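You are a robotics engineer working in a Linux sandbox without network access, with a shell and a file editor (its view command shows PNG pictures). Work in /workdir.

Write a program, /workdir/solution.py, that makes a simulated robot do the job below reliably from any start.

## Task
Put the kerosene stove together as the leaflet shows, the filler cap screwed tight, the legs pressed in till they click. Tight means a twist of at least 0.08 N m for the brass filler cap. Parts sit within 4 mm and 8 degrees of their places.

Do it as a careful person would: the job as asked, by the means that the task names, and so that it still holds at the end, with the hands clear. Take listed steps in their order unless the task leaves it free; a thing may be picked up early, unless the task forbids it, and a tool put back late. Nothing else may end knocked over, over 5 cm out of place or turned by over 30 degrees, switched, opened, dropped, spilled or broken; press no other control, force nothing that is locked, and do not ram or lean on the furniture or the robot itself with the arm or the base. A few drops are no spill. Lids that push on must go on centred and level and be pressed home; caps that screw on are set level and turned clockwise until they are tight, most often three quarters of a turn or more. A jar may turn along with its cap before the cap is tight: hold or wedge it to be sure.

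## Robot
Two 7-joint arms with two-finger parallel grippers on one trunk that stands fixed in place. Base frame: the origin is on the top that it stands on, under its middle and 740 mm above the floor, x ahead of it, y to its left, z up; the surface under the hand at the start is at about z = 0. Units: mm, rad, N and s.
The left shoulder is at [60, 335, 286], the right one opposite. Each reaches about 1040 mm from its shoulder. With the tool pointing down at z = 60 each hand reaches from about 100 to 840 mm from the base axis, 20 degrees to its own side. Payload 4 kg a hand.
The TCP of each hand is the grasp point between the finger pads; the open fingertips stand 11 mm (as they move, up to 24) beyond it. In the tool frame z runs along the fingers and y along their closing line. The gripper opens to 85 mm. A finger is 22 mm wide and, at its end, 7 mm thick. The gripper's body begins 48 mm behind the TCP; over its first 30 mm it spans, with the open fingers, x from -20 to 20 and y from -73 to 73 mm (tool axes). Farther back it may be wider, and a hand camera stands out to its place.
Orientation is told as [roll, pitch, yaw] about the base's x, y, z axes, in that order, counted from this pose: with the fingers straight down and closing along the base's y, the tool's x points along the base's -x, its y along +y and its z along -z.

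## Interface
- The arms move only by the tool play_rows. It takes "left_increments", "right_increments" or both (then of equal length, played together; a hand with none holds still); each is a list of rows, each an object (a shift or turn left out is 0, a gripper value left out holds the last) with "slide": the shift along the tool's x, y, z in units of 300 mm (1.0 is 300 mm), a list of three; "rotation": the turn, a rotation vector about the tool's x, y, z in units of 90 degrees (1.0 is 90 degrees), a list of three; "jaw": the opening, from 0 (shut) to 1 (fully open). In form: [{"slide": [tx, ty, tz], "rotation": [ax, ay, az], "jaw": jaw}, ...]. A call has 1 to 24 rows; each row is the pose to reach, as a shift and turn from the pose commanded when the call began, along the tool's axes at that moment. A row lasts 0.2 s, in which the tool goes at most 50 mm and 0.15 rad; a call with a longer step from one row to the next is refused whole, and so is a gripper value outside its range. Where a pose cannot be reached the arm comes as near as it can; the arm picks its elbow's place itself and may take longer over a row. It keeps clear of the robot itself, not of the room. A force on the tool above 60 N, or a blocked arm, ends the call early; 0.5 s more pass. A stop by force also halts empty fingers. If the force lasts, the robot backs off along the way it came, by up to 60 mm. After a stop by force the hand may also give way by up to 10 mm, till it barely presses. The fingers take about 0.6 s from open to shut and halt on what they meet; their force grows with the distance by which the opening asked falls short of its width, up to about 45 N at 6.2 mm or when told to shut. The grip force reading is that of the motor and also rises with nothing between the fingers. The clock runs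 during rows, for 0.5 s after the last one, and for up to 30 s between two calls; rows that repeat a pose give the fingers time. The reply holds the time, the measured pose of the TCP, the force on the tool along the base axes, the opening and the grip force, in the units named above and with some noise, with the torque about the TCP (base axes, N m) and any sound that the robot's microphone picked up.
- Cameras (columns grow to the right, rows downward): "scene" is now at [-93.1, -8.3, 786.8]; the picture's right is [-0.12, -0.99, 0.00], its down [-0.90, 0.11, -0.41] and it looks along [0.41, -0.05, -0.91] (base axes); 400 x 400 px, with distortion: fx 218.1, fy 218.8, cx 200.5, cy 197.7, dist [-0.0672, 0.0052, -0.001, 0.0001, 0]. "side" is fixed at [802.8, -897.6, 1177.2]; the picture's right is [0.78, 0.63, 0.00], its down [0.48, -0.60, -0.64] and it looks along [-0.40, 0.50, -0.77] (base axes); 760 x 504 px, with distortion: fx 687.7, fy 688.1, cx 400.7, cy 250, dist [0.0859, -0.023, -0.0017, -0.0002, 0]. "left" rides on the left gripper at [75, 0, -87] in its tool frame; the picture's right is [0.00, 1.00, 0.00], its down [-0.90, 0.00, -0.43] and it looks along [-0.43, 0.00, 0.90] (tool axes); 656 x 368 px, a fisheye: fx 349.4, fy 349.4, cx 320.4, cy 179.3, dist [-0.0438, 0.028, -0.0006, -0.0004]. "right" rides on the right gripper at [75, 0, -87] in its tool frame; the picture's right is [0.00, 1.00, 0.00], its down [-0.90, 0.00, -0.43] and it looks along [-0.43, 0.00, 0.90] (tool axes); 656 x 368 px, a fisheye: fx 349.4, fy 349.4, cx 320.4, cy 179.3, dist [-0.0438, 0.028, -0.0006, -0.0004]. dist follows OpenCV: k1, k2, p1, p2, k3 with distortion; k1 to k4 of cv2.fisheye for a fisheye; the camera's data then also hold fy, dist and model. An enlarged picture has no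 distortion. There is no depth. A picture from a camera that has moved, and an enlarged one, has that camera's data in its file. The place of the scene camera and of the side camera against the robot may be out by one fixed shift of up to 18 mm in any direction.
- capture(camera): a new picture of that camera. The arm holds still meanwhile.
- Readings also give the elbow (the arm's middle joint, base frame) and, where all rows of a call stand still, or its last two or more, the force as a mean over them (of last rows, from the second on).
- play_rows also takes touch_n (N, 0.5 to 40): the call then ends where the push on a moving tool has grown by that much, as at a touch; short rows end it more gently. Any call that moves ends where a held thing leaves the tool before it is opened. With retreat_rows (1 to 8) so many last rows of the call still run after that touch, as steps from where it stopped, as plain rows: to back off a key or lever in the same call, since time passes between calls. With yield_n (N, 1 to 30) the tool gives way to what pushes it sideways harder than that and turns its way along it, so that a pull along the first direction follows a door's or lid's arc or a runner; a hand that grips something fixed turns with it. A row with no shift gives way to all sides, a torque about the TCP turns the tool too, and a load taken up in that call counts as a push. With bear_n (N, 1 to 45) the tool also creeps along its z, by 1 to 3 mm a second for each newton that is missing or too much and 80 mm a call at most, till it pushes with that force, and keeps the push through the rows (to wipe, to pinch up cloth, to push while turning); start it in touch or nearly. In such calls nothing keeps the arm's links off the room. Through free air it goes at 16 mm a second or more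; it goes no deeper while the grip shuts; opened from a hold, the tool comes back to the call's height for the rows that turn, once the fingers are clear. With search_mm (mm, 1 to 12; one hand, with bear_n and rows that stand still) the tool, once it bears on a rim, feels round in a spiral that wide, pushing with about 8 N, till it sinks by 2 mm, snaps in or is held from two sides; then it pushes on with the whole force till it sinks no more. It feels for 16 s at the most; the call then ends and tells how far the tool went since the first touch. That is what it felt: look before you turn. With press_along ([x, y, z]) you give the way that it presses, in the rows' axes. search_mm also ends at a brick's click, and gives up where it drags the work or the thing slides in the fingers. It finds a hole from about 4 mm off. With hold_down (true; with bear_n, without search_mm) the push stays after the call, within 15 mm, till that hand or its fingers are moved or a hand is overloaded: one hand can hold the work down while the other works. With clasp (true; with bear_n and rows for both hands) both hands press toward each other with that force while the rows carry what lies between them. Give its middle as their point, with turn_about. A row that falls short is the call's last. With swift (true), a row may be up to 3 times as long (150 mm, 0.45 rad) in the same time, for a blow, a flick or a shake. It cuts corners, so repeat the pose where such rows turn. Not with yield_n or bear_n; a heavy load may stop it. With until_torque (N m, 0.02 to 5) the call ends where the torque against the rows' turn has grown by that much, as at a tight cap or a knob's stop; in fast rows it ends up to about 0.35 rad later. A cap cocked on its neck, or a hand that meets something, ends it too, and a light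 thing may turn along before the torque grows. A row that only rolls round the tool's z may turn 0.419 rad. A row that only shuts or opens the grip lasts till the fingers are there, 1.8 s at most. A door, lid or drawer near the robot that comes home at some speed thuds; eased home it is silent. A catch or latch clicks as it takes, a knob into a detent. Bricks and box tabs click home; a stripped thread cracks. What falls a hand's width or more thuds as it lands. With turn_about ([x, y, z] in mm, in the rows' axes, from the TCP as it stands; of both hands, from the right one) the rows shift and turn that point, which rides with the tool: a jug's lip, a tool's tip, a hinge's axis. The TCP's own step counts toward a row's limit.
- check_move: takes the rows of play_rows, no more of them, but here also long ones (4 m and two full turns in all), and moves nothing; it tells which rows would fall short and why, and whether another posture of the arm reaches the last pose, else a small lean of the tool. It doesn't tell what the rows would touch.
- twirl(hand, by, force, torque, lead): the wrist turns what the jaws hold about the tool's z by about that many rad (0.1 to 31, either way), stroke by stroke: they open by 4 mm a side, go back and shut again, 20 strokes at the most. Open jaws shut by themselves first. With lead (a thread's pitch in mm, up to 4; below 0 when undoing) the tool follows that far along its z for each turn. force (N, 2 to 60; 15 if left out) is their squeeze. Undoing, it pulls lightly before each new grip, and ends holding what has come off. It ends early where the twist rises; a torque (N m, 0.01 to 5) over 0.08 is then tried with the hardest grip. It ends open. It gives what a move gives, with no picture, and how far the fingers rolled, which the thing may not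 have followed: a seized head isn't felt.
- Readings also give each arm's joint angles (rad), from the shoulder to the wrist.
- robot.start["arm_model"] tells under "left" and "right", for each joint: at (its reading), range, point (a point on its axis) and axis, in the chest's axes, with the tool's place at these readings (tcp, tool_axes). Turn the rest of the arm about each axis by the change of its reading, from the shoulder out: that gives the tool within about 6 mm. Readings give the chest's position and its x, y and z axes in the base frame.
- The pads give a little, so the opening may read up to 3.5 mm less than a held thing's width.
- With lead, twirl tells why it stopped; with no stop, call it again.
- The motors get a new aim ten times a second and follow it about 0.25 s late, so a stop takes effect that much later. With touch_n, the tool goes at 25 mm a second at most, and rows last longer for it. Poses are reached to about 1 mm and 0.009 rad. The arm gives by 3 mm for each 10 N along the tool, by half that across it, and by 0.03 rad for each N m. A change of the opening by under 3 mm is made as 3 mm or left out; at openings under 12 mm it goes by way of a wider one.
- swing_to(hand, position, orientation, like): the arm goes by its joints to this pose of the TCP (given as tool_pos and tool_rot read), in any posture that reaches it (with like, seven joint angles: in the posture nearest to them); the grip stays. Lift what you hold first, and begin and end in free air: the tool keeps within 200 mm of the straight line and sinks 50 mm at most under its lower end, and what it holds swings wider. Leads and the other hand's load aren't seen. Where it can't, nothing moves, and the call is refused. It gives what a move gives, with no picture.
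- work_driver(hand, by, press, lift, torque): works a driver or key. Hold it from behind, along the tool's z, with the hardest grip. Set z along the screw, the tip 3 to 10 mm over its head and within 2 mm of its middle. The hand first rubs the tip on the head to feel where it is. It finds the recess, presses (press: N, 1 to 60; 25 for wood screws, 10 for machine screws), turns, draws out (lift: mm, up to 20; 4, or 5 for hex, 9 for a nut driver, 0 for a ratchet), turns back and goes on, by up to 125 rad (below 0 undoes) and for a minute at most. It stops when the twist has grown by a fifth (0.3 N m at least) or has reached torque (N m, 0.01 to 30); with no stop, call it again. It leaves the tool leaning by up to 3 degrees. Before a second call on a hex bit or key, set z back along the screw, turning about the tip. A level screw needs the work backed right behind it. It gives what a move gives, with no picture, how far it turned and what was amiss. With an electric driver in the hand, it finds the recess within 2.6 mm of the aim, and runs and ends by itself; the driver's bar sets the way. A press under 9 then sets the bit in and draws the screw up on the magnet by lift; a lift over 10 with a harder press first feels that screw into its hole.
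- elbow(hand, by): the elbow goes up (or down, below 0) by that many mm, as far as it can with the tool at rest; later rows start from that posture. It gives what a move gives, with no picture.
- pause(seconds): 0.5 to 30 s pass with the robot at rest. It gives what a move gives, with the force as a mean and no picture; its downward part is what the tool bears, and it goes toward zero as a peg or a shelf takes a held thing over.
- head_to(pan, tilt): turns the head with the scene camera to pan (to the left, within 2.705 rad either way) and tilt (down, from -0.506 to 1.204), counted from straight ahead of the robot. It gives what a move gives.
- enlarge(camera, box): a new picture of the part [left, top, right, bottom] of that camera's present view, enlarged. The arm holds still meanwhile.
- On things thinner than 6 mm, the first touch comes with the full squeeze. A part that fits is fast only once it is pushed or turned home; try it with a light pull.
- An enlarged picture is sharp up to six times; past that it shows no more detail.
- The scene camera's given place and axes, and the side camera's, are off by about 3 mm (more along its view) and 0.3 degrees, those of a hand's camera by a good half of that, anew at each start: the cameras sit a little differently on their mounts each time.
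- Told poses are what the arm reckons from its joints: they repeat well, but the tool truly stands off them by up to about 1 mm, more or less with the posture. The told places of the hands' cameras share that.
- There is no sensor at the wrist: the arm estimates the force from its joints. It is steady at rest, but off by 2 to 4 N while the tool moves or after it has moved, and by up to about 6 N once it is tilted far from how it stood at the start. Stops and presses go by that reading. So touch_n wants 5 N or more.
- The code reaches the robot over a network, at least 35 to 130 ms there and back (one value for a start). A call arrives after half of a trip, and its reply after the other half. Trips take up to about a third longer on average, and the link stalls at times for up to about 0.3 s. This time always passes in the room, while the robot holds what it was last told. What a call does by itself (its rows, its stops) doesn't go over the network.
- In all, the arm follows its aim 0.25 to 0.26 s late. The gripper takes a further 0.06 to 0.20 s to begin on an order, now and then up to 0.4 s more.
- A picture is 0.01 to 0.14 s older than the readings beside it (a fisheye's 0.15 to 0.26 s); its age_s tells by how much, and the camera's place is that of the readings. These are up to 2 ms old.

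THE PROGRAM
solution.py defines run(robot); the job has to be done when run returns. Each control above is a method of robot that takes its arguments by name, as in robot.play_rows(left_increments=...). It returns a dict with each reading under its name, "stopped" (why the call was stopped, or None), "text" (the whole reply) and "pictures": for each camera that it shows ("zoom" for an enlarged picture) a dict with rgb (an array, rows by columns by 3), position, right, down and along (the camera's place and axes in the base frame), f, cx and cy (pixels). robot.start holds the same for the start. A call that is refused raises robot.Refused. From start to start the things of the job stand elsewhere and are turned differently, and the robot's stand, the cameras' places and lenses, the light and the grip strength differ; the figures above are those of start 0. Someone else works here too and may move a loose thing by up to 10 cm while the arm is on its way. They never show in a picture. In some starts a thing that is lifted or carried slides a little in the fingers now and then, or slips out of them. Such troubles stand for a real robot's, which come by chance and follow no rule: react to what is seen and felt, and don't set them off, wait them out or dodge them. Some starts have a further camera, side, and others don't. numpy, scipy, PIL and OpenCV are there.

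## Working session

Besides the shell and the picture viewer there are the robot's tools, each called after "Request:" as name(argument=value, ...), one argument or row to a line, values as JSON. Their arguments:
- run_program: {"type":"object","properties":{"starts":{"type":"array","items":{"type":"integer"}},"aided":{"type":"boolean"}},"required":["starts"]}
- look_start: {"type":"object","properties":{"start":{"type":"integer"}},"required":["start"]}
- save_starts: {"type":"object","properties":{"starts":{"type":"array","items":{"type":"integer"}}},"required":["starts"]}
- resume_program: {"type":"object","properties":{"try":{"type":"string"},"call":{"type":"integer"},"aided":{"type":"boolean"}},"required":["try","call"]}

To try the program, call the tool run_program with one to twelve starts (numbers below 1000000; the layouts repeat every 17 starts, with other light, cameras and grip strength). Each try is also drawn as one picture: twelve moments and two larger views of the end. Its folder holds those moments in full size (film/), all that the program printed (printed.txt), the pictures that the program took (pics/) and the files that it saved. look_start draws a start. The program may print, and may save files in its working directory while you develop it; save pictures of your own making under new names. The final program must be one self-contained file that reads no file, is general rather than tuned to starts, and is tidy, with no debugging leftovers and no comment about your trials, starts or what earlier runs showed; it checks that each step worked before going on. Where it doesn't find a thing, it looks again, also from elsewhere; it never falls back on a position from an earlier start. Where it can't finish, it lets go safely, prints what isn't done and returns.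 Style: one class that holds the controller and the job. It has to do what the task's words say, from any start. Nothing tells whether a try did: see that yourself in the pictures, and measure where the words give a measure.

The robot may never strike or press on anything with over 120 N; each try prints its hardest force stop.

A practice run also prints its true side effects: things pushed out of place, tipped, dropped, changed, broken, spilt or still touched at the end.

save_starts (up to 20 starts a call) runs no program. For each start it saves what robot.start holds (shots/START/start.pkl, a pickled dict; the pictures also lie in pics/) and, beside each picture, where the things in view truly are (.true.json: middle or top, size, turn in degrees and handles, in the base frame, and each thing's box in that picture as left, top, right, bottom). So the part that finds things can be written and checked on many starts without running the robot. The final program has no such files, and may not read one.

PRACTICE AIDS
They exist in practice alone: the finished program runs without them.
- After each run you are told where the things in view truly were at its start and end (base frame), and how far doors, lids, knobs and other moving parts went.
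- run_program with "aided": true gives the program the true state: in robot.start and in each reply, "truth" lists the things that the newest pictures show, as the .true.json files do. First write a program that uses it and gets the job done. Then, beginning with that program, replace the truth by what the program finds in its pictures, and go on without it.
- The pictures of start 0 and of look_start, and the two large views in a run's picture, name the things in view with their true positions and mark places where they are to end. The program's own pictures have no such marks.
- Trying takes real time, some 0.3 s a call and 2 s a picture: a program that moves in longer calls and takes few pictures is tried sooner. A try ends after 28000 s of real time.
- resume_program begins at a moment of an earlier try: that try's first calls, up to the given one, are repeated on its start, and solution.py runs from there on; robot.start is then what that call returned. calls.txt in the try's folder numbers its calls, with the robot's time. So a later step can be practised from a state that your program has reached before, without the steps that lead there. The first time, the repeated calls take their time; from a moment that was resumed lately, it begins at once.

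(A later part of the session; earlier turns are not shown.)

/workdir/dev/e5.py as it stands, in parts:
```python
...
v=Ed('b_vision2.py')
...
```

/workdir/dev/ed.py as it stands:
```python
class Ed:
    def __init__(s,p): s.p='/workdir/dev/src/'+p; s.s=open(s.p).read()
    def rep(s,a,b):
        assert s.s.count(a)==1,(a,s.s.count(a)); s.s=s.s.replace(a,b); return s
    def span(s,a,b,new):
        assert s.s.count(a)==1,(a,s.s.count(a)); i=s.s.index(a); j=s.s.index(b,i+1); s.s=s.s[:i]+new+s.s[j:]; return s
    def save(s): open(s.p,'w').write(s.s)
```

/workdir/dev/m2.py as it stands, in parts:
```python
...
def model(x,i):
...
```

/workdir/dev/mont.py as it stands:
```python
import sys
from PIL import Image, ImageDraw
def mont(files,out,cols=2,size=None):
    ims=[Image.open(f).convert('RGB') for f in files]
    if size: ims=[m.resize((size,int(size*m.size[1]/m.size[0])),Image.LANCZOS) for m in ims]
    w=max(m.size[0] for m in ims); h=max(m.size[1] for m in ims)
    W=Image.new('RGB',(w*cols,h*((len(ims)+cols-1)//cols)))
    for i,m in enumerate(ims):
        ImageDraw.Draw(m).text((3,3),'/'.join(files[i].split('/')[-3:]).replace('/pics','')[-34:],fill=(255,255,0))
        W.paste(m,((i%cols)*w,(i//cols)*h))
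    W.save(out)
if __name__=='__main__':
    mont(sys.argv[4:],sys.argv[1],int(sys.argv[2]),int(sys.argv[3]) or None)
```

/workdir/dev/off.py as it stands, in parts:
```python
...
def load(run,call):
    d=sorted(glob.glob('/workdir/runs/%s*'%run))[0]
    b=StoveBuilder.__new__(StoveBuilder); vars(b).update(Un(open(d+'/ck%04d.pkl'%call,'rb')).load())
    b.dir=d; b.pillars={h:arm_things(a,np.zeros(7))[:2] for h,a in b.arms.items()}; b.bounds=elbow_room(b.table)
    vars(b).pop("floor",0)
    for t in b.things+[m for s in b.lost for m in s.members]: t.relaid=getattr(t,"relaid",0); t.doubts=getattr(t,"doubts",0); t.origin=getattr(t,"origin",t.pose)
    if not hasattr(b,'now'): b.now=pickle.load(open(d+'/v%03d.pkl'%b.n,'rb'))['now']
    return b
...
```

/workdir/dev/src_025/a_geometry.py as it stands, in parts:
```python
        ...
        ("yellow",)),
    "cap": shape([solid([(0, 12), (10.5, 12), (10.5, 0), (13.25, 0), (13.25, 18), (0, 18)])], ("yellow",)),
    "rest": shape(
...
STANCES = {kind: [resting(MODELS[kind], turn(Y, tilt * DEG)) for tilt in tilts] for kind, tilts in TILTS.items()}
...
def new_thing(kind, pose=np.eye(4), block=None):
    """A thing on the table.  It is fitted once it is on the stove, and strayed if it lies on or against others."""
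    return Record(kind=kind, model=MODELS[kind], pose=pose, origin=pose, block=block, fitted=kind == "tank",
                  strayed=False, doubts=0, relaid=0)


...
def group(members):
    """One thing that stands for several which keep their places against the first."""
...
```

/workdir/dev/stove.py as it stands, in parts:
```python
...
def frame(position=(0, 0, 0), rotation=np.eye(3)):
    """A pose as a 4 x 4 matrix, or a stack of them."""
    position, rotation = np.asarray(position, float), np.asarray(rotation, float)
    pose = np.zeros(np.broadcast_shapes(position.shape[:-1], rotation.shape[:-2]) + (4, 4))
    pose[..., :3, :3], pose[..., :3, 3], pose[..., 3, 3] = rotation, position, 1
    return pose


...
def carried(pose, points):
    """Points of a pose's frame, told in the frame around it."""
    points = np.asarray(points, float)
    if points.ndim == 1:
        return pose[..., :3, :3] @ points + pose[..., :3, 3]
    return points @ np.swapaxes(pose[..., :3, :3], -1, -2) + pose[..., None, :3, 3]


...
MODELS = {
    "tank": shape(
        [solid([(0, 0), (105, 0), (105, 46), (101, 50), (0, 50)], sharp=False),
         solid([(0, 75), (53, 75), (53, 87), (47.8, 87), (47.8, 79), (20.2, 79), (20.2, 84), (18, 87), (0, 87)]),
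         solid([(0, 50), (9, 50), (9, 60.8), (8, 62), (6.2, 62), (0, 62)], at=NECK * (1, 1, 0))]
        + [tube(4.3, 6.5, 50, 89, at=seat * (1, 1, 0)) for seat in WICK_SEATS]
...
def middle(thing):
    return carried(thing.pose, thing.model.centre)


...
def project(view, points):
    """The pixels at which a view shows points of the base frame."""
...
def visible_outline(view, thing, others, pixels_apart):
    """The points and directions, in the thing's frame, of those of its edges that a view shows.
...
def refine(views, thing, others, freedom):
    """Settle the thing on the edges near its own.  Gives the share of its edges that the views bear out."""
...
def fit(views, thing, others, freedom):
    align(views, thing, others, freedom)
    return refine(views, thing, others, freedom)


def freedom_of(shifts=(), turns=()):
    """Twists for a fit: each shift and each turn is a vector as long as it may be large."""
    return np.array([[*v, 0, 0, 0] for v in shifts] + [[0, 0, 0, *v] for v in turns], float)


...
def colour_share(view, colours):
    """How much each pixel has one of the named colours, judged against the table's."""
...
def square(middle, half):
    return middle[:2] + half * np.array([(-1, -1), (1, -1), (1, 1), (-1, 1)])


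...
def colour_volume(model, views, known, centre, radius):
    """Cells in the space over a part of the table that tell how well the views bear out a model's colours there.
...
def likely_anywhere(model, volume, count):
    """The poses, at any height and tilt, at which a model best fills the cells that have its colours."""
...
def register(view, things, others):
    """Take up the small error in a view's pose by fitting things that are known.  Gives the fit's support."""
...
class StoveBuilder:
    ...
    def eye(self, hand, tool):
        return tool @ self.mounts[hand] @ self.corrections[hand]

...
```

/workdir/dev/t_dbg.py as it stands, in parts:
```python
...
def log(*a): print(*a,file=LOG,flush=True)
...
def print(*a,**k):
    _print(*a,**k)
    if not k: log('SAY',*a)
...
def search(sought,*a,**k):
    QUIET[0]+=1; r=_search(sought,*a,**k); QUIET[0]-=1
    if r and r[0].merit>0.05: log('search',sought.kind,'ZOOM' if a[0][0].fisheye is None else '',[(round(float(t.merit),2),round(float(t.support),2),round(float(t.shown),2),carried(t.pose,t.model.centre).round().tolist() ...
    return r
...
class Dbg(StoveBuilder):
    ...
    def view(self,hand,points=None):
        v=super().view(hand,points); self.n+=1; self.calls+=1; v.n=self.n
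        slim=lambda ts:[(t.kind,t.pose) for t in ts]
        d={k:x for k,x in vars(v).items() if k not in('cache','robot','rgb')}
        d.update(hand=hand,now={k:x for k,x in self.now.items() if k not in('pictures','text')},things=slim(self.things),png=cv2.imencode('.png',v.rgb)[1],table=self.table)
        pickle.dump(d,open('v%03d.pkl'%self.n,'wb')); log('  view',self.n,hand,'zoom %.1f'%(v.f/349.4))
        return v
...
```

```bash
cd /workdir/dev; python3 - <<'E'
from ed import Ed
Ed('a_geometry.py').rep('(0, 12), (10.5, 12), (10.5, 0), (13.25, 0)','(0, 12), (9.35, 12), (9.35, 0), (13.25, 0)').save()
E
./build.sh t_dbg.py t_a.py; cat > x11.py <<'E'
from off import *
b=load('028_start21',278)
NAMES={'cap':'cap','spreader':'spreader','rest':'rest'}
for d in sorted(glob.glob('/workdir/runs/02[2-8]_*')):
    n=None; after=False
    for l in open(d+'/log.txt'):
        m=re.match(r'  view (\d+)',l)
        if m: n=int(m[1])
        if l.startswith('FOUND'): after=True
        m=re.match(r'search (cap|spreader|rest) ZOOM \[\((\S+), \S+ \S+ (\[.*?\])',l)
        if not m or float(m[2])<0.15: continue
        kind=m[1]; near=np.array(eval(m[3]))
        if kind=='rest' and not after: continue
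        b.dir=d; v=view(b,n)
        ts=[t for t in v.now.get('truth',[]) if kind in t['name'] and np.linalg.norm(np.array(t['centre'])-near)<15]
        known=[new_thing(k,p) for k,p in v.things]
        s=group([new_thing(kind)]); out=[]
        for st in STANCES[kind]:
            s.stances=[st]
            r=[t for t in search(s,[v],known,square(near,0.8*s.model.size+15)) if t.shown>0.7]
            if r:
                t=max(r,key=lambda t:t.support); e=len(visible_outline(v,t,known,5)[0])
                out.append('%.2f/%.2f/%3d=%3.0f'%(t.merit,t.support,e,(t.support-0.4)*e))
            else: out.append('       -        ')
        print(d[-11:],kind[:4],n,[t['tilt'] for t in ts],' | '.join(out),flush=True)
E
timeout 550 python3 x11.py
```

```text
/022_start1 spre 22 [0] 0.46/0.72/224= 71 | 0.12/0.19/301=-64 | 0.09/0.14/302=-78
/022_start1 cap 23 [0] 0.46/0.63/118= 28 | 0.11/0.21/169=-32 | 0.28/0.44/189=  7
/022_start3 spre 8 [0] 0.43/0.64/149= 36 | 0.11/0.17/192=-44 | 0.22/0.33/184=-14
/022_start3 cap 9 [0] 0.43/0.63/117= 27 | 0.15/0.26/164=-23 | 0.28/0.42/184=  4
/022_start3 spre 77 [0] 0.55/0.84/275=122 | 0.12/0.21/296=-55 | 0.22/0.37/325=-10
/022_start3 spre 79 [0] 0.55/0.84/276=122 | 0.12/0.21/292=-56 | 0.23/0.37/324=-10
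/022_start3 spre 80 [0]        -         |        -         |        -        
/022_start6 spre 7 [0] 0.36/0.58/109= 20 | 0.15/0.24/129=-20 | 0.20/0.33/130= -9
/022_start6 spre 8 [0] 0.35/0.57/108= 18 | 0.11/0.18/154=-34 | 0.23/0.39/130= -2
/022_start6 cap 9 [0] 0.45/0.66/ 63= 17 | 0.18/0.29/ 91=-10 | 0.31/0.44/ 94=  3
/022_start6 spre 98 [0] 0.47/0.72/219= 70 | 0.12/0.20/302=-60 | 0.16/0.26/302=-42
/022_start6 spre 99 [0]        -         |        -         |        -        
/022_start8 cap 10 [] 0.17/0.28/ 42= -5 | 0.28/0.44/ 42=  2 | 0.14/0.22/ 63=-11
/022_start8 cap 11 [] 0.19/0.31/ 42= -4 | 0.20/0.34/ 42= -3 | 0.13/0.21/ 61=-11
/022_start8 spre 26 [0] 0.46/0.69/211= 61 | 0.12/0.19/305=-65 | 0.12/0.19/302=-64
/022_start8 cap 28 [0] 0.44/0.60/134= 27 | 0.11/0.19/136=-29 | 0.26/0.39/217= -2
/022_start8 rest 106 [0] 0.39/0.59/ 55= 10 | 0.21/0.34/ 56= -3 | 0.22/0.33/ 58= -4 | 0.21/0.36/ 61= -2 | 0.38/0.54/ 56=  8 | 0.18/0.32/ 55= -5
/022_start8 rest 107 [0]        -         |        -         |        -         |        -         |        -         |        -        
/023_start0 spre 7 [0] 0.46/0.68/174= 49 | 0.13/0.21/244=-47 | 0.26/0.42/239=  4
/023_start0 cap 9 [] 0.08/0.28/ 88=-11 | 0.20/0.61/125= 27 | 0.10/0.21/139=-26
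/023_start0 cap 19 [0] 0.39/0.54/134= 18 | 0.09/0.17/135=-30 | 0.23/0.35/222=-12
/023_start0 rest 113 [49] 0.46/0.63/244= 56 | 0.54/0.76/261= 94 | 0.39/0.60/248= 51 | 0.07/0.21/255=-49 | 0.07/0.23/268=-46 | 0.44/0.62/274= 62
/023_start0 rest 114 [49]        -         |        -         |        -         |        -         |        -         |        -        
/023_start2 spre 6 [0] 0.41/0.68/115= 32 | 0.12/0.21/137=-26 | 0.13/0.22/167=-30
/023_start2 spre 7 [0] 0.40/0.67/113= 30 | 0.10/0.17/226=-52 | 0.12/0.22/168=-30
/023_start2 cap 8 [0] 0.40/0.62/102= 22 | 0.19/0.32/103= -8 | 0.28/0.43/159=  4
/023_start2 spre 20 [0] 0.49/0.77/238= 87 | 0.12/0.20/302=-60 | 0.19/0.30/307=-31
/023_start3 spre 6 [0] 0.43/0.65/153= 38 | 0.10/0.15/196=-49 | 0.21/0.32/184=-14
/023_start3 cap 7 [0] 0.43/0.63/117= 27 | 0.13/0.24/164=-26 | 0.26/0.40/184=  1
/023_start3 spre 72 [0] 0.45/0.73/249= 82 | 0.12/0.21/302=-58 | 0.18/0.29/308=-34
/023_start3 spre 73 [0]        -         |        -         |        -        
/023_start3 rest 107 [49] 0.45/0.63/272= 62 | 0.50/0.71/290= 90 | 0.41/0.64/280= 66 | 0.09/0.30/255=-25 | 0.10/0.34/254=-15 | 0.50/0.71/276= 85
/023_start3 rest 108 [49]        -         |        -         |        -         |        -         |        -         |        -        
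/023_start4 spre 15 [0] 0.48/0.74/276= 94 | 0.13/0.22/303=-54 | 0.21/0.34/330=-19
/023_start4 cap 16 [0] 0.41/0.61/102= 22 | 0.16/0.30/142=-14 | 0.27/0.42/161=  4
/023_start6 spre 6 [0] 0.36/0.57/108= 18 | 0.11/0.20/164=-32 | 0.16/0.27/130=-17
/023_start6 cap 7 [0] 0.43/0.62/ 63= 14 | 0.19/0.31/ 91= -8 | 0.32/0.46/ 96=  5
/023_start7 spre 5 [0] 0.46/0.68/156= 44 | 0.11/0.17/198=-46 | 0.18/0.27/188=-24
/023_start7 cap 6 [0] 0.41/0.66/ 92= 24 | 0.13/0.29/130=-15 | 0.27/0.44/145=  6
024_start11 cap 8 [0] 0.45/0.64/ 96= 23 | 0.18/0.31/136=-12 | 0.29/0.42/147=  2
024_start11 spre 25 [0] 0.44/0.69/234= 69 | 0.13/0.21/302=-57 | 0.18/0.27/305=-40
024_start12 spre 6 [0] 0.46/0.68/182= 51 | 0.11/0.19/267=-57 | 0.22/0.34/263=-16
024_start12 cap 7 [0] 0.46/0.63/ 62= 14 | 0.19/0.35/ 86= -4 | 0.31/0.43/ 93=  3
024_start12 rest 107 [0] 0.28/0.45/134=  7 | 0.24/0.50/121= 13 | 0.27/0.36/204= -8 | 0.08/0.17/157=-37 | 0.04/0.10/159=-48 | 0.27/0.42/151=  2
024_start12 rest 108 [0]        -         | 0.02/0.07/240=-79 |        -         |        -         |        -         | 0.08/0.17/241=-56
024_start13 spre 6 [0] 0.40/0.63/213= 50 | 0.13/0.21/302=-59 | 0.11/0.17/301=-68
024_start13 cap 12 [0] 0.44/0.60/127= 25 | 0.10/0.19/181=-38 | 0.27/0.38/204= -4
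024_start13 rest 102 [49] 0.12/0.18/217=-47 | 0.41/0.62/239= 52 | 0.09/0.13/259=-69 | 0.08/0.16/190=-46 | 0.08/0.17/232=-54 | 0.11/0.19/246=-52
024_start13 rest 103 [49]        -         |        -         |        -         |        -         |        -         |        -        
/024_start4 spre 15 [0] 0.49/0.75/272= 96 | 0.13/0.21/303=-56 | 0.22/0.36/327=-13
/024_start4 cap 16 [0] 0.42/0.63/102= 23 | 0.16/0.31/144=-13 | 0.27/0.43/161=  4
/024_start4 cap 47 [0] 0.48/0.68/141= 39 | 0.09/0.20/143=-28 | 0.31/0.46/245= 14
/024_start4 cap 48 [0]        -         |        -         |        -        
/024_start6 spre 6 [0] 0.35/0.57/108= 18 | 0.15/0.25/135=-21 | 0.22/0.38/130= -3
/024_start6 cap 7 [0] 0.41/0.60/ 63= 12 | 0.26/0.43/ 64=  2 | 0.30/0.43/ 96=  3
/024_start9 cap 8 [0] 0.35/0.53/ 74= 10 | 0.12/0.20/ 90=-18 | 0.26/0.37/110= -3
/024_start9 spre 26 [0] 0.41/0.64/239= 57 | 0.12/0.21/303=-59 | 0.12/0.19/306=-65
/024_start9 rest 118 [] 0.08/0.18/121=-27 | 0.13/0.19/118=-24 | 0.05/0.13/123=-33 | 0.10/0.18/116=-26 | 0.10/0.19/116=-25 | 0.07/0.14/123=-32
/024_start9 rest 119 [] 0.08/0.14/120=-31 | 0.17/0.26/118=-17 | 0.06/0.13/124=-33 | 0.10/0.16/116=-27 | 0.10/0.20/116=-23 | 0.11/0.20/111=-23
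/024_start9 rest 122 [] 0.16/0.34/ 35= -2 | 0.18/0.30/ 29= -3 | 0.20/0.35/ 43= -2 | 0.13/0.26/ 33= -5 | 0.11/0.33/ 38= -3 | 0.22/0.36/ 40= -2
/024_start9 rest 123 [] 0.08/0.17/214=-49 | 0.04/0.15/145=-36 | 0.03/0.11/244=-72 | 0.04/0.07/176=-58 | 0.06/0.12/209=-58 | 0.06/0.19/244=-52
/024_start9 rest 137 [0] 0.46/0.64/ 64= 16 | 0.13/0.23/ 68=-11 | 0.16/0.26/ 81=-11 | 0.15/0.27/ 73= -9 | 0.21/0.33/ 71= -5 | 0.20/0.37/ 64= -2
/024_start9 rest 138 [0]        -         | 0.00/0.09/225=-69 |        -         |        -         |        -         |        -        
025_start12 spre 21 [0] 0.51/0.78/251= 97 | 0.13/0.21/293=-54 | 0.21/0.35/287=-14
025_start12 cap 22 [0] 0.60/0.80/ 72= 29 | 0.10/0.19/148=-32 | 0.27/0.39/198= -3
025_start12 rest 105 [] 0.14/0.29/155=-16 | 0.11/0.24/162=-26 | 0.13/0.22/249=-45 | 0.13/0.28/223=-27 | 0.15/0.30/236=-22 | 0.10/0.22/178=-32
025_start12 rest 106 [] 0.13/0.28/145=-18 | 0.10/0.21/158=-29 | 0.12/0.20/212=-43 | 0.10/0.22/217=-39 | 0.19/0.38/118= -2 | 0.10/0.21/251=-47
025_start14 spre 21 [0] 0.34/0.78/243= 91 | 0.13/0.22/290=-53 | 0.17/0.37/288= -8
025_start14 cap 22 [0] 0.60/0.79/ 84= 33 | 0.10/0.21/198=-37 | 0.25/0.37/210= -7
025_start15 cap 26 [0] 0.60/0.80/ 81= 33 | 0.09/0.17/164=-37 | 0.27/0.38/209= -5
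025_start15 cap 33 [0] 0.62/0.84/ 72= 31 | 0.09/0.17/147=-33 | 0.31/0.43/200=  6
025_start16 spre 21 [0] 0.55/0.83/254=109 | 0.14/0.22/294=-51 | 0.21/0.35/284=-15
025_start16 cap 22 [0] 0.60/0.80/ 81= 32 | 0.09/0.17/151=-34 | 0.26/0.36/209= -9
/025_start4 spre 22 [0] 0.46/0.70/257= 78 | 0.13/0.21/293=-55 | 0.21/0.35/284=-15
/025_start4 cap 23 [0] 0.59/0.79/ 72= 28 | 0.10/0.18/143=-31 | 0.27/0.39/178= -1
/025_start8 spre 21 [0] 0.48/0.79/251= 98 | 0.13/0.21/293=-55 | 0.20/0.35/287=-14
/025_start8 cap 22 [0] 0.61/0.81/ 88= 36 | 0.10/0.18/196=-43 | 0.28/0.40/214=  1
/025_start8 rest 105 [] 0.23/0.49/227= 20 | 0.20/0.48/245= 19 | 0.20/0.43/245=  6 | 0.06/0.22/247=-44 | 0.04/0.11/230=-66 | 0.18/0.37/238= -7
026_start12 spre 21 [0] 0.50/0.77/255= 95 | 0.13/0.21/293=-57 | 0.21/0.35/286=-14
026_start12 cap 22 [0] 0.60/0.80/ 86= 34 | 0.10/0.17/163=-38 | 0.29/0.42/212=  4
026_start14 spre 21 [0] 0.35/0.78/245= 94 | 0.12/0.22/290=-52 | 0.16/0.36/288=-11
026_start14 cap 22 [0] 0.59/0.78/ 85= 32 | 0.11/0.23/197=-34 | 0.10/0.23/207=-36
/026_start4 spre 21 [0] 0.48/0.73/261= 86 | 0.13/0.21/293=-55 | 0.21/0.34/284=-17
/026_start4 cap 22 [0] 0.58/0.78/ 72= 27 | 0.09/0.17/149=-34 | 0.26/0.37/178= -6
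/026_start4 rest 96 [0] 0.53/0.75/218= 76 | 0.10/0.18/226=-49 | 0.16/0.28/248=-30 | 0.11/0.22/214=-39 | 0.20/0.30/230=-24 | 0.21/0.32/240=-18
/026_start4 rest 127 [] 0.21/0.42/221=  4 | 0.28/0.48/189= 16 | 0.23/0.40/241=  1 | 0.16/0.29/168=-18 | 0.20/0.38/187= -3 | 0.16/0.31/251=-23
/026_start4 rest 128 [] 0.10/0.19/205=-43 | 0.27/0.49/180= 16 | 0.16/0.28/240=-28 | 0.10/0.19/219=-47 | 0.12/0.25/218=-32 | 0.13/0.22/243=-45
/026_start4 rest 130 [] 0.18/0.33/170=-11 | 0.27/0.50/219= 21 | 0.25/0.51/201= 23 | 0.20/0.41/210=  2 | 0.17/0.37/188= -6 | 0.22/0.46/269= 16
/026_start4 rest 138 [] 0.22/0.54/209= 29 | 0.22/0.48/182= 14 | 0.26/0.51/245= 28 | 0.19/0.40/235= -0 | 0.22/0.44/213=  9 | 0.24/0.53/163= 21
/026_start8 spre 21 [0] 0.47/0.79/249= 97 | 0.13/0.22/294=-53 | 0.19/0.35/287=-15
/026_start8 cap 22 [0] 0.62/0.83/120= 51 | 0.10/0.18/156=-35 | 0.34/0.49/246= 21
028_start17 spre 25 [0] 0.54/0.82/252=106 | 0.13/0.22/292=-54 | 0.22/0.35/286=-13
028_start17 cap 26 [0] 0.62/0.83/ 72= 31 | 0.10/0.18/148=-33 | 0.26/0.36/200= -8
028_start18 spre 21 [0] 0.46/0.78/259= 99 | 0.12/0.23/291=-51 | 0.19/0.35/284=-14
028_start18 cap 22 [0] 0.60/0.80/ 72= 29 | 0.11/0.18/146=-32 | 0.29/0.39/178= -2
028_start19 spre 21 [0] 0.56/0.85/254=114 | 0.13/0.22/292=-54 | 0.22/0.36/287=-11
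028_start19 cap 22 [0] 0.62/0.83/ 72= 31 | 0.10/0.19/156=-33 | 0.28/0.40/198= -1
028_start20 spre 21 [0] 0.44/0.84/256=113 | 0.14/0.22/292=-54 | 0.19/0.35/283=-15
028_start20 cap 22 [0] 0.61/0.82/124= 52 | 0.11/0.19/158=-33 | 0.32/0.43/252=  8
028_start21 spre 23 [0] 0.53/0.81/253=104 | 0.13/0.22/293=-53 | 0.21/0.35/286=-15
028_start21 cap 24 [0] 0.58/0.78/ 84= 32 | 0.11/0.18/155=-35 | 0.27/0.40/210= -1
028_start21 cap 31 [180] 0.63/0.84/ 81= 36 | 0.09/0.18/195=-43 | 0.55/0.77/206= 77
028_start22 spre 21 [0] 0.55/0.84/250=109 | 0.13/0.21/296=-56 | 0.21/0.35/287=-15
028_start22 cap 22 [] 0.48/0.66/141= 36 | 0.13/0.23/145=-24 | 0.28/0.41/229=  3
```

```bash
cd /workdir/runs/028_start20; grep -n -v "^  " log.txt | cut -c1-230 | sed -n '/FOUND/,$p' | head -70; cd /workdir/dev; cat > x10.py <<'E'
from off import *
b=load('028_start20',219)
for n in range(36,70):
    v=view(b,n)
    ts=[t for t in v.now.get('truth',[]) if 'wick' in t['name'] and 'block' not in t['name'] and t['centre'][2]<50 and t['centre'][1]>-190]
    p=project(v,np.array([384,-142,29.]))
    print(n,v.hand,v.rgb.shape,p.round(),[(t['centre'],t['yaw'],t['tilt']) for t in ts])
    im=v.rgb[...,::-1].copy(); cv2.circle(im,tuple(int(x) for x in p),30,(255,255,0),1)
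    cv2.imwrite('/tmp/v%d.png'%n,im)
E
python3 x10.py
```

```text
158:FOUND [('leaflet', [735.0, 223.0, 0.0]), ('leg block', [613.0, -233.0, 0.0]), ('leg', [573.0, -212.0, 6.0]), ('leg', [613.0, -233.0, 6.0]), ('leg', [653.0, -254.0, 6.0]), ('tank', [466.0, -62.0, 0.0]), ('wick block', [299.0, -
159:CHECKPOINT 108 step 0 cap try 1 clock 282.6
160:PLAN cap [330.5  147.17   9.  ] 1 ('right', 1.1, 7, 31, 'tilts', 0, 0) 0.6s
185:RELEASED cap [ 466.08 -148.9    54.96] [ -0.24   0.09 -75.43]
189:TRUTH [('brass filler cap', [466.0, -148.0, 65.0], 81.0, 0)] mine [ 466.63 -148.04   65.42]
233:RELEASED cap [ 465.13 -148.67   50.42] [-0.13  0.04 89.29]
237:TRUTH [('brass filler cap', [466.0, -148.0, 59.0], 82.0, 0)] mine [ 465.1  -148.03   59.42]
238:CHECKPOINT 178 step 1 wick try 1 clock 393.9
239:PLAN wick [ 343.7  -235.05   33.  ] 2 ('left', 9.8, 7, 37, 'tilts', 0, 0) 22.5s
265:RELEASED wick [449.06 -32.33  50.65] [ -0.46  -0.59 104.24]
269:TRUTH [('stiff wick', [449.0, -33.0, 79.0], -1.0, 0)] mine [448.46 -31.9   79.18]
270:CHECKPOINT 204 step 2 wick try 1 clock 456.5
271:PLAN wick [ 306.17 -221.22   33.  ] 2 ('left', 9.2, 7, 37, 'tilts', 0, 0) 4.7s
285:SAY the wick slipped out of the left hand
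288:CHECKPOINT 219 step 2 wick try 2 clock 481.9
294:search wick  [(0.06, 0.16, 0.65, [141.0, 401.0, 4.0]), (0.06, 0.15, 0.55, [142.0, 400.0, 4.0]), (0.06, 0.14, 0.92, [166.0, 400.0, 4.0])]
312:ANYWHERE wick [42, 43, 44, 45] merit 0.20 [461.14 -35.04  99.32] axis [ 0.17  0.64 -0.75] 7.9s
317:search wick  [(0.32, 0.68, 0.52, [1044.0, 386.0, 4.0]), (0.1, 0.21, 1.0, [1085.0, -413.0, 4.0]), (0.09, 0.19, 1.0, [1096.0, -450.0, 4.0])]
321:search wick  [(0.09, 0.23, 1.0, [297.0, 397.0, 4.0]), (0.08, 0.16, 0.55, [-63.0, 399.0, 4.0]), (0.07, 0.12, 1.0, [303.0, 406.0, 4.0])]
325:search wick  [(0.09, 0.2, 1.0, [1083.0, -217.0, 4.0]), (0.07, 0.17, 1.0, [1083.0, -181.0, 4.0]), (0.07, 0.17, 1.0, [1083.0, -95.0, 4.0])]
328:search wick  [(0.1, 0.18, 1.0, [1098.0, -228.0, 4.0]), (0.07, 0.14, 1.0, [1087.0, 65.0, 4.0]), (0.04, 0.09, 1.0, [1085.0, 280.0, 4.0])]
329:SAY a place cannot be looked at
335:search wick  [(0.07, 0.18, 0.77, [-38.0, 398.0, 4.0]), (0.07, 0.17, 0.67, [-33.0, 398.0, 4.0]), (0.06, 0.13, 1.0, [-107.0, 399.0, 4.0])]
338:search wick  [(0.06, 0.3, 0.55, [602.0, -40.0, 4.0])]
345:search wick  [(0.24, 0.37, 0.88, [1080.0, 120.0, 4.0]), (0.23, 0.36, 0.9, [1063.0, 119.0, 4.0]), (0.2, 0.31, 0.95, [945.0, 120.0, 4.0])]
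346:SAY a place cannot be looked at
351:SAY no wick is where one seemed to be
356:search wick  [(0.09, 0.19, 0.87, [248.0, -336.0, 4.0]), (0.08, 0.15, 0.9, [230.0, -340.0, 4.0]), (0.07, 0.14, 0.75, [213.0, -343.0, 4.0])]
373:ANYWHERE wick [58, 59, 60, 61] merit 0.18 [457.27 -40.28  85.3 ] axis [ 0.76  0.65 -0.04] 7.6s
374:SAY a place cannot be looked at
387:ANYWHERE wick [62, 63, 64, 65] merit 0.43 [946.82 166.28  57.2 ] axis [ 0.01 -0.49 -0.87] 8.5s
388:PLAN wick [946.82 166.28  57.2 ] 2 None 0.4s
389:PLAN wick [946.82 166.28  57.2 ] 8 None 0.4s
390:PLAN wick [946.82 166.28  57.2 ] 8 None 0.4s
391:PLAN wick [946.82 166.28  57.2 ] 8 None 0.3s
392:PLAN wick [946.82 166.28  57.2 ] 8 None 0.3s
393:PLAN wick [946.82 166.28  57.2 ] 8 None 0.0s
394:PLAN wick [946.82 166.28  57.2 ] 8 None 0.0s
395:PLAN wick [946.82 166.28  57.2 ] 8 None 0.0s
396:PLAN wick [946.82 166.28  57.2 ] 8 None 0.0s
397:PLAN wick [ 268.64 -207.38   33.  ] 2 ('left', 10.6, 7, 37, 'tilts', 0, 0) 4.7s
426:RELEASED wick [431.54 -61.24  48.87] [ -0.68   0.71 164.41]
430:TRUTH [('stiff wick', [433.0, -62.0, 79.0], 0.0, 0)] mine [432.21 -61.26  79.22]
431:CHECKPOINT 349 step 3 wick try 1 clock 778.0
432:PLAN wick [946.82 166.28  57.2 ] 2 None 0.3s
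433:PLAN wick [946.82 166.28  57.2 ] 8 None 0.3s
434:PLAN wick [946.82 166.28  57.2 ] 8 None 0.4s
435:PLAN wick [946.82 166.28  57.2 ] 8 None 0.4s
436:PLAN wick [946.82 166.28  57.2 ] 8 None 0.4s
437:PLAN wick [946.82 166.28  57.2 ] 8 None 0.0s
438:PLAN wick [946.82 166.28  57.2 ] 8 None 0.0s
439:PLAN wick [946.82 166.28  57.2 ] 8 None 0.0s
440:PLAN wick [946.82 166.28  57.2 ] 8 None 0.0s
441:PLAN wick [ 329.86 -272.58   33.  ] 2 ('left', 9.3, 7, 37, 'tilts', 0, 0) 4.5s
465:RELEASED wick [448.64 -91.49  49.4 ] [  0.02   0.42 164.36]
469:TRUTH [('stiff wick', [449.0, -92.0, 79.0], -5.0, 0)] mine [449.03 -91.7   79.29]
470:CHECKPOINT 373 step 4 wick try 1 clock 823.9
471:PLAN wick [946.82 166.28  57.2 ] 2 None 0.4s
472:PLAN wick [946.82 166.28  57.2 ] 8 None 0.4s
473:PLAN wick [946.82 166.28  57.2 ] 8 None 0.4s
474:PLAN wick [946.82 166.28  57.2 ] 8 None 0.3s
475:PLAN wick [946.82 166.28  57.2 ] 8 None 0.3s
476:PLAN wick [946.82 166.28  57.2 ] 8 None 0.0s
477:PLAN wick [946.82 166.28  57.2 ] 8 None 0.0s
478:PLAN wick [946.82 166.28  57.2 ] 8 None 0.0s
479:PLAN wick [946.82 166.28  57.2 ] 8 None 0.0s
480:PLAN wick [ 292.33 -258.75   33.  ] 2 ('left', 9.1, 7, 37, 'tilts', 0, 0) 4.5s
509:RELEASED wick [482.36 -91.28  50.15] [  0.23   0.15 164.42]
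513:TRUTH [('stiff wick', [483.0, -92.0, 79.0], -3.0, 0)] mine [482.3  -91.13  79.33]
514:CHECKPOINT 402 step 5 wick try 1 clock 873.6
36 left (495, 495, 3) [ 568. -199.] []
37 left (425, 425, 3) [ 619. -261.] []
38 left (300, 300, 3) [-118.  454.] []
39 left (229, 229, 3) [-141.  374.] []
40 right (368, 656, 3) [304. 149.] [([384.0, -142.0, 29.0], 6.0, 0)]
41 right (368, 656, 3) [427. 134.] [([384.0, -142.0, 29.0], 6.0, 0)]
42 left (656, 656, 3) [288. 297.] [([384.0, -142.0, 29.0], 6.0, 0)]
43 right (656, 656, 3) [189. 140.] [([384.0, -142.0, 29.0], 6.0, 0)]
44 right (656, 656, 3) [348.  10.] [([384.0, -142.0, 29.0], 6.0, 0)]
45 right (656, 656, 3) [470. 130.] [([384.0, -142.0, 29.0], 6.0, 0)]
46 left (368, 656, 3) [500. 139.] [([384.0, -142.0, 29.0], 6.0, 0)]
47 right (368, 656, 3) [177. 501.] [([384.0, -142.0, 29.0], 6.0, 0)]
48 left (368, 656, 3) [  52. -112.] [([384.0, -142.0, 29.0], 6.0, 0)]
49 left (368, 656, 3) [590. 487.] [([384.0, -142.0, 29.0], 6.0, 0)]
50 right (368, 656, 3) [199. 474.] [([384.0, -142.0, 29.0], 6.0, 0)]
51 left (368, 656, 3) [601. 295.] [([384.0, -142.0, 29.0], 6.0, 0)]
52 left (368, 656, 3) [585. -27.] [([384.0, -142.0, 29.0], 6.0, 0)]
53 right (368, 656, 3) [424.  60.] [([384.0, -142.0, 29.0], 6.0, 0)]
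54 left (368, 656, 3) [ 42. 310.] [([384.0, -142.0, 29.0], 6.0, 0)]
55 left (368, 656, 3) [618. 435.] [([384.0, -142.0, 29.0], 6.0, 0)]
56 left (481, 481, 3) [-532. 8620.] [([384.0, -142.0, 29.0], 6.0, 0)]
57 right (368, 656, 3) [ 73. 309.] [([384.0, -142.0, 29.0], 6.0, 0)]
58 left (656, 656, 3) [276. 327.] [([384.0, -142.0, 29.0], 6.0, 0)]
59 right (656, 656, 3) [134. 124.] [([384.0, -142.0, 29.0], 6.0, 0)]
60 right (656, 656, 3) [377. -57.] [([384.0, -142.0, 29.0], 6.0, 0)]
61 right (656, 656, 3) [522. 123.] [([384.0, -142.0, 29.0], 6.0, 0)]
62 left (656, 656, 3) [1508. 2552.] [([384.0, -142.0, 29.0], 6.0, 0)]
63 left (656, 656, 3) [1509. 2552.] [([384.0, -142.0, 29.0], 6.0, 0)]
64 right (656, 656, 3) [  79. 2927.] [([384.0, -142.0, 29.0], 6.0, 0)]
65 right (656, 656, 3) [  80. 2926.] [([384.0, -142.0, 29.0], 6.0, 0)]
66 left (300, 300, 3) [-461. -144.] [([384.0, -142.0, 29.0], 6.0, 0)]
67 left (221, 221, 3) [-519. -186.] [([384.0, -142.0, 29.0], 6.0, 0)]
68 left (485, 485, 3) [503. 174.] [([384.0, -142.0, 29.0], 6.0, 0)]
69 left (414, 414, 3) [524. 197.] [([384.0, -142.0, 29.0], 6.0, 0)]
```

```bash
cd /workdir/dev; python3 mont.py /tmp/m.png 3 520 /tmp/v40.png /tmp/v42.png /tmp/v43.png /tmp/v44.png /tmp/v45.png /tmp/v62.png; sed -n 271,312p /workdir/runs/028_start20/log.txt | cut -c1-200
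```

```text
PLAN wick [ 306.17 -221.22   33.  ] 2 ('left', 9.2, 7, 37, 'tilts', 0, 0) 4.7s
  #205 462.8 play_ l [448.4, -32.2, 151.7] [0.002, 0.004, 1.822] F [1.3, 0.0, -0.3] w 16.8   
  #206 464.6 swing l [306.0, -220.9, 156.2] [-0.004, 0.0, 1.479] F [1.8, 1.0, 0.4] w 16.8  [1.147, 0.819, -0.009, 1.101, 0.009, 1.22, 0.51] 
  view 38 left zoom 2.9
  fit wick [38] s=0.59 at [ 306.63 -220.63    4.  ] moved [0.46 0.58 0.  ] [0. 0. 0.]
  #209 467.1 play_ l [306.7, -220.6, 93.8] [-0.002, 0.002, 1.478] F [1.0, 0.8, 0.5] w 16.8   
  view 39 left zoom 2.2
  fit wick [38, 39] s=0.44 at [ 306.35 -220.95    4.98] moved [-0.28 -0.32  0.98] [0. 0. 0.]
  #212 469.2 play_ l [306.7, -221.3, 96.7] [-0.003, 0.004, 1.48] F [1.1, 1.4, -0.4] w 16.8   
  #213 471.0 play_ l [306.2, -221.2, 71.9] [-0.003, 0.002, 1.478] F [1.2, -0.5, 0.2] w 16.8 {'touch_n': 9}  
  #214 472.4 play_ l [306.4, -221.1, 71.8] [-0.002, 0.002, 1.478] F [1.0, -0.6, 0.2] w 8.0   
  #215 474.8 play_ l [306.4, -221.3, 117.5] [-0.003, 0.004, 1.478] F [0.8, -0.1, 0.0] w 8.0 {'touch_n': 20}  
  #216 476.1 play_ l [305.6, -220.8, 177.7] [-0.002, 0.002, 1.478] F [0.3, 0.4, -0.3] w 8.0   
  #217 477.5 swing l [399.5, -115.0, 177.8] [-0.006, 0.0, 1.703] F [3.8, 2.6, 0.4] w 0.0  [0.909, 0.695, -0.019, 1.274, 0.019, 1.171, 0.506] heard: thud | stopped (left hand): the held thing left the 
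SAY the wick slipped out of the left hand
  #218 478.9 play_ l [393.8, -120.1, 177.7] [0.0, 0.002, 1.693] F [1.1, -1.0, 0.6] w 6.0   
  #219 481.9 play_ l [393.3, -120.1, 237.9] [-0.002, 0.003, 1.693] F [1.3, -0.4, 0.9] w 6.0 {'touch_n': 15}  
CHECKPOINT 219 step 2 wick try 2 clock 481.9
  #220 485.1 swing l [494.8, 182.7, 331.0] [-0.004, 0.0, 2.414] F [1.1, 0.0, 0.1] w 6.0  [0.326, 0.356, 0.0, 1.34, 0.003, 1.442, 0.401] 
  #221 487.3 swing l [388.6, 423.8, 391.3] [0.002, -0.002, 3.14] F [-0.2, 0.0, 0.5] w 6.0  [-0.246, 0.065, 0.04, 1.522, -0.003, 1.557, 0.288] 
  #222 489.6 swing r [360.9, -380.1, 376.1] [-0.004, 0.173, 3.017] F [-0.3, -1.0, 1.2] w 40.0  [-0.19, -0.147, -0.005, 1.785, -0.016, 1.332, 0.063] 
  #223 491.9 swing r [367.1, -177.5, 369.9] [0.0, 0.351, -2.618] F [0.7, -1.2, 2.3] w 40.0  [0.4, -0.178, -0.023, 1.874, -0.044, 1.098, 0.113] 
  view 40 right zoom 1.0
search wick  [(0.06, 0.16, 0.65, [141.0, 401.0, 4.0]), (0.06, 0.15, 0.55, [142.0, 400.0, 4.0]), (0.06, 0.14, 0.92, [166.0, 400.0, 4.0])]
  #226 498.1 swing r [246.3, -194.2, 370.1] [-0.002, 0.348, -1.574] F [1.4, 0.4, 0.1] w 40.0  [0.183, -0.3, 0.019, 1.958, -0.34, 1.433, 1.442] 
  view 41 right zoom 1.0
  #229 502.4 swing r [285.5, -465.3, 390.7] [-0.002, 0.0, -2.354] F [0.5, 1.3, 1.3] w 40.0  [-0.555, -0.122, -0.007, 1.702, -0.002, 1.562, 1.335] 
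  #230 508.2 swing l [477.6, -20.4, 299.2] [-0.004, -0.347, -2.093] F [0.7, 1.9, -0.6] w 6.0  [0.508, 0.571, 0.012, 1.159, -0.356, 1.433, -1.494] 
  view 42 left zoom 1.7
  #233 512.4 swing l [387.8, 424.0, 390.3] [0.002, -0.002, -1.569] F [1.0, -0.5, 0.0] w 6.0  [-0.222, 0.061, 0.068, 1.527, -0.007, 1.552, -1.283] 
  #234 515.1 swing r [407.4, -312.0, 347.6] [0.03, -0.181, -1.471] F [0.0, -1.7, 1.2] w 40.0  [0.148, 0.075, -0.068, 1.667, 0.192, 1.395, 1.424] 
  #235 517.8 swing r [383.7, -44.8, 299.3] [0.0, -0.349, -0.52] F [1.1, -2.6, 0.5] w 40.0  [0.934, 0.271, -0.044, 1.628, 0.382, 1.239, 1.522] 
  view 43 right zoom 1.7
  #238 530.7 swing r [409.3, -138.9, 298.8] [0.0, -0.347, 1.044] F [-0.9, 1.6, 1.1] w 40.0  [0.492, 0.045, 0.18, 1.906, -0.295, 0.949, -2.267] 
  view 44 right zoom 1.7
  #241 535.8 swing r [477.9, -138.4, 299.2] [0.0, -0.347, 2.094] F [-1.0, -0.4, 0.8] w 40.0  [0.211, 0.433, 0.007, 1.389, -0.335, 1.44, -1.189] 
  view 45 right zoom 1.6
  fit None [42] s=0.73 at [465.91 -61.61  54.1 ] moved [ 0.38  0.06 -0.15] [-0. -0.  0.]
  fit None [43] s=0.71 at [465.93 -62.76  54.1 ] moved [ 0.4  -1.09 -0.16] [-0.    0.   -0.15]
  fit None [44] s=0.74 at [466.19 -63.2   53.71] moved [ 0.66 -1.53 -0.55] [-0.    0.   -0.23]
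  fit None [45] s=0.74 at [466.59 -63.12  54.01] moved [ 1.06 -1.45 -0.24] [ 0.   -0.   -0.17]
ANYWHERE wick [42, 43, 44, 45] merit 0.20 [461.14 -35.04  99.32] axis [ 0.17  0.64 -0.75] 7.9s
```

View /tmp/m.png

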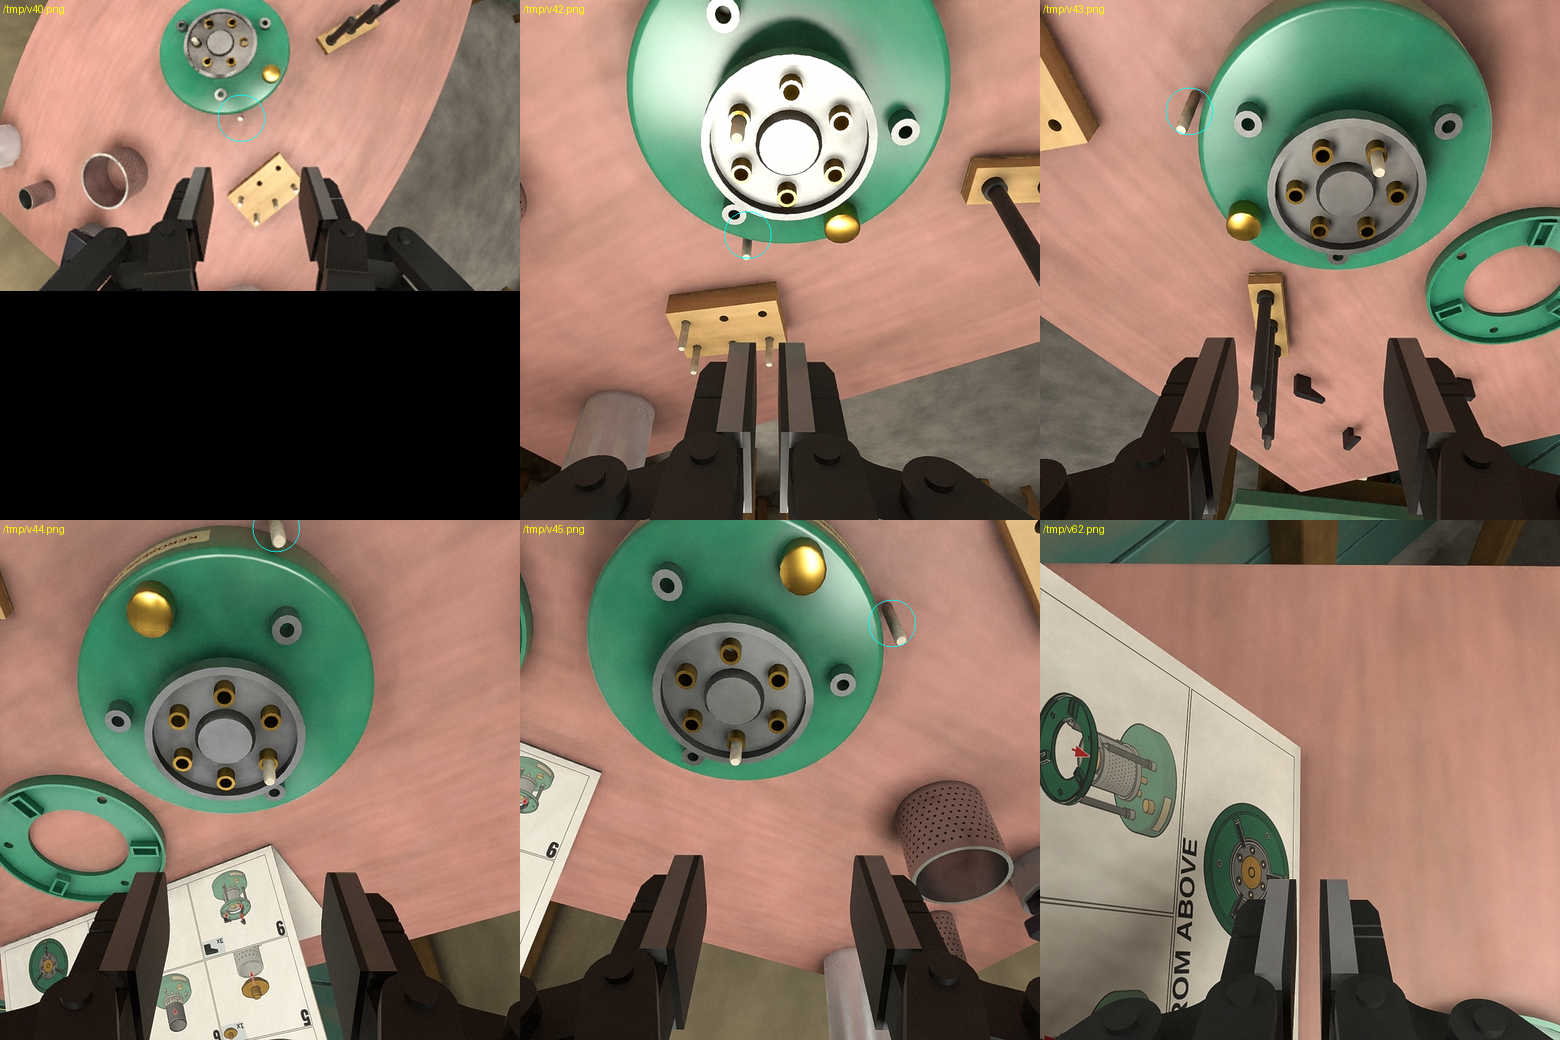

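```bash
cd /workdir/dev; cat > x10.py <<'E'
from off import *
b=load('028_start20',219)
for ns in ((42,43,44,45),(58,59,60,61)):
    vs=[view(b,n) for n in ns]; model=MODELS['wick']
    known=[new_thing(k,p) for k,p in vs[0].things]
    tank=[t for t in known if t.kind=='tank'][0]
    near=np.array([399.5,-115,140]); near=(near+2*middle(tank))/3 if ns[0]==42 else middle(tank)
    for v in vs: register(v,[tank],[t for t in known if t is not tank])
    radius=115+model.size/4
    vol=colour_volume(model,vs,known,near,radius)
    t=Record(model=model,pose=frame((384,-142,0)))
    s=fit(vs,t,known,freedom_of(3*np.eye(3),[.1*X,.1*Y]))
    cells=(carried(t.pose,model.core)-vol.origin)/vol.cell
    val=map_coordinates(vol.values,cells.T,order=0,cval=-1)
    o=np.argsort(model.core[:,2])
    print(s,middle(t),val[o].round(1),val.mean())
    print([round(refine([v],Record(model=model,pose=t.pose),known,freedom_of(.5*np.eye(3))),2) for v in vs])
    print([np.round(middle(Record(model=model,pose=p))) for p in likely_anywhere(model,vol,30)])
    ims=[]
    for v in vs:
        p=project(v,middle(t)).astype(int); sh=colour_share(v,('pale',))
        for im in (v.rgb[...,::-1],np.dstack([(sh*255).astype(np.uint8)]*3)):
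            im=cv2.copyMakeBorder(im,150,150,150,150,0)[p[1]+100:p[1]+200,p[0]+100:p[0]+200]
            ims.append(cv2.resize(im,(300,300)))
    if ns[0]==42: cv2.imwrite('/tmp/m.png',np.vstack([np.hstack(ims[0::2]),np.hstack(ims[1::2])]))
E
python3 x10.py
```

```text
0.7038184199632556 [ 383.2  -141.64   29.21] [-1.  -1.  -1.  -1.  -1.  -1.  -1.  -1.  -1.  -1.  -1.  -1.  -1.  -0.8 -1.  -0.8 -1.  -0.9 -1.  -1.  -0.8 -0.4 -0.4 -0.1 -0.1  0.3 -0.1 -0.8  0.6 -0.8  0.4 -0.9  0.1  0.2  0.1 -0.  -0.6 -0.3  0.1
 -0.3  0.1 -0.   0.2 -0.3 -0.9  0.2 -0.   0.4  0.6 -0.6  0.7  0.9  0.6  0.9  0.8  0.   0.8 -0.3  0.9  0.9] -0.29586247
[0.64, 0.72, 0.7, 0.73]
[array([481., -54.,  89.]), array([451., -75.,  89.]), array([469., -78.,  89.]), array([481., -69.,  89.]), array([466., -42.,  89.]), array([451., -51.,  89.]), array([469., -48.,  92.]), array([493., -66.,  83.]), array([469., -72.,  92.]), array([460., -60., 104.]), array([481., -48.,  89.]), array([457., -54.,  92.]), array([478., -60., 101.]), array([469., -51.,  92.]), array([463., -36., 101.]), array([478., -84.,  83.]), array([448., -72.,  89.]), array([460., -78.,  92.]), array([457., -36.,  83.]), array([487., -42.,  83.]), array([448., -84.,  83.]), array([481., -75.,  95.]), array([469., -54.,  98.]), array([469., -54.,  95.]), array([484., -51.,  89.]), array([478., -60.,  89.]), array([466., -87.,  92.]), array([451., -66.,  92.]), array([439., -54., 101.]), array([484., -72.,  89.])]
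0.6831532762973147 [ 383.14 -141.62   29.33] [-1.  -1.  -1.  -1.  -1.  -1.  -1.  -1.  -1.  -1.  -1.  -1.  -1.  -1.  -1.  -1.  -1.  -1.  -1.  -1.  -1.  -0.5 -0.5 -1.  -0.1 -1.  -0.1 -1.   0.5 -1.  -0.  -1.  -0.2 -0.4  0.4 -0.3 -1.  -1.  -0.
 -1.  -0.4 -0.6 -0.4 -0.6 -0.4 -0.9 -0.2 -0.2  0.4  0.   0.5  0.8  0.8  0.8  0.8  0.8  0.8 -0.8  0.2  0.7] -0.4656025
[0.63, 0.7, 0.0, 0.69]
[array([452., -75.,  89.]), array([479., -51.,  89.]), array([482., -66.,  89.]), array([470., -78.,  89.]), array([467., -42.,  89.]), array([485., -42.,  83.]), array([479., -81.,  83.]), array([473., -51.,  95.]), array([467., -69.,  92.]), array([440., -66.,  83.]), array([455., -36.,  83.]), array([449., -51.,  89.]), array([479., -72.,  89.]), array([449., -72.,  89.]), array([482., -48.,  89.]), array([479., -60., 101.]), array([449., -81.,  83.]), array([467., -57., 101.]), array([461., -78.,  92.]), array([494., -66.,  83.]), array([446., -60.,  89.]), array([482., -81.,  83.]), array([440., -60.,  83.]), array([491., -57.,  83.]), array([467., -87.,  92.]), array([473., -69.,  92.]), array([473., -87.,  86.]), array([491., -66.,  83.]), array([473., -36.,  83.]), array([458., -54.,  95.])]
```

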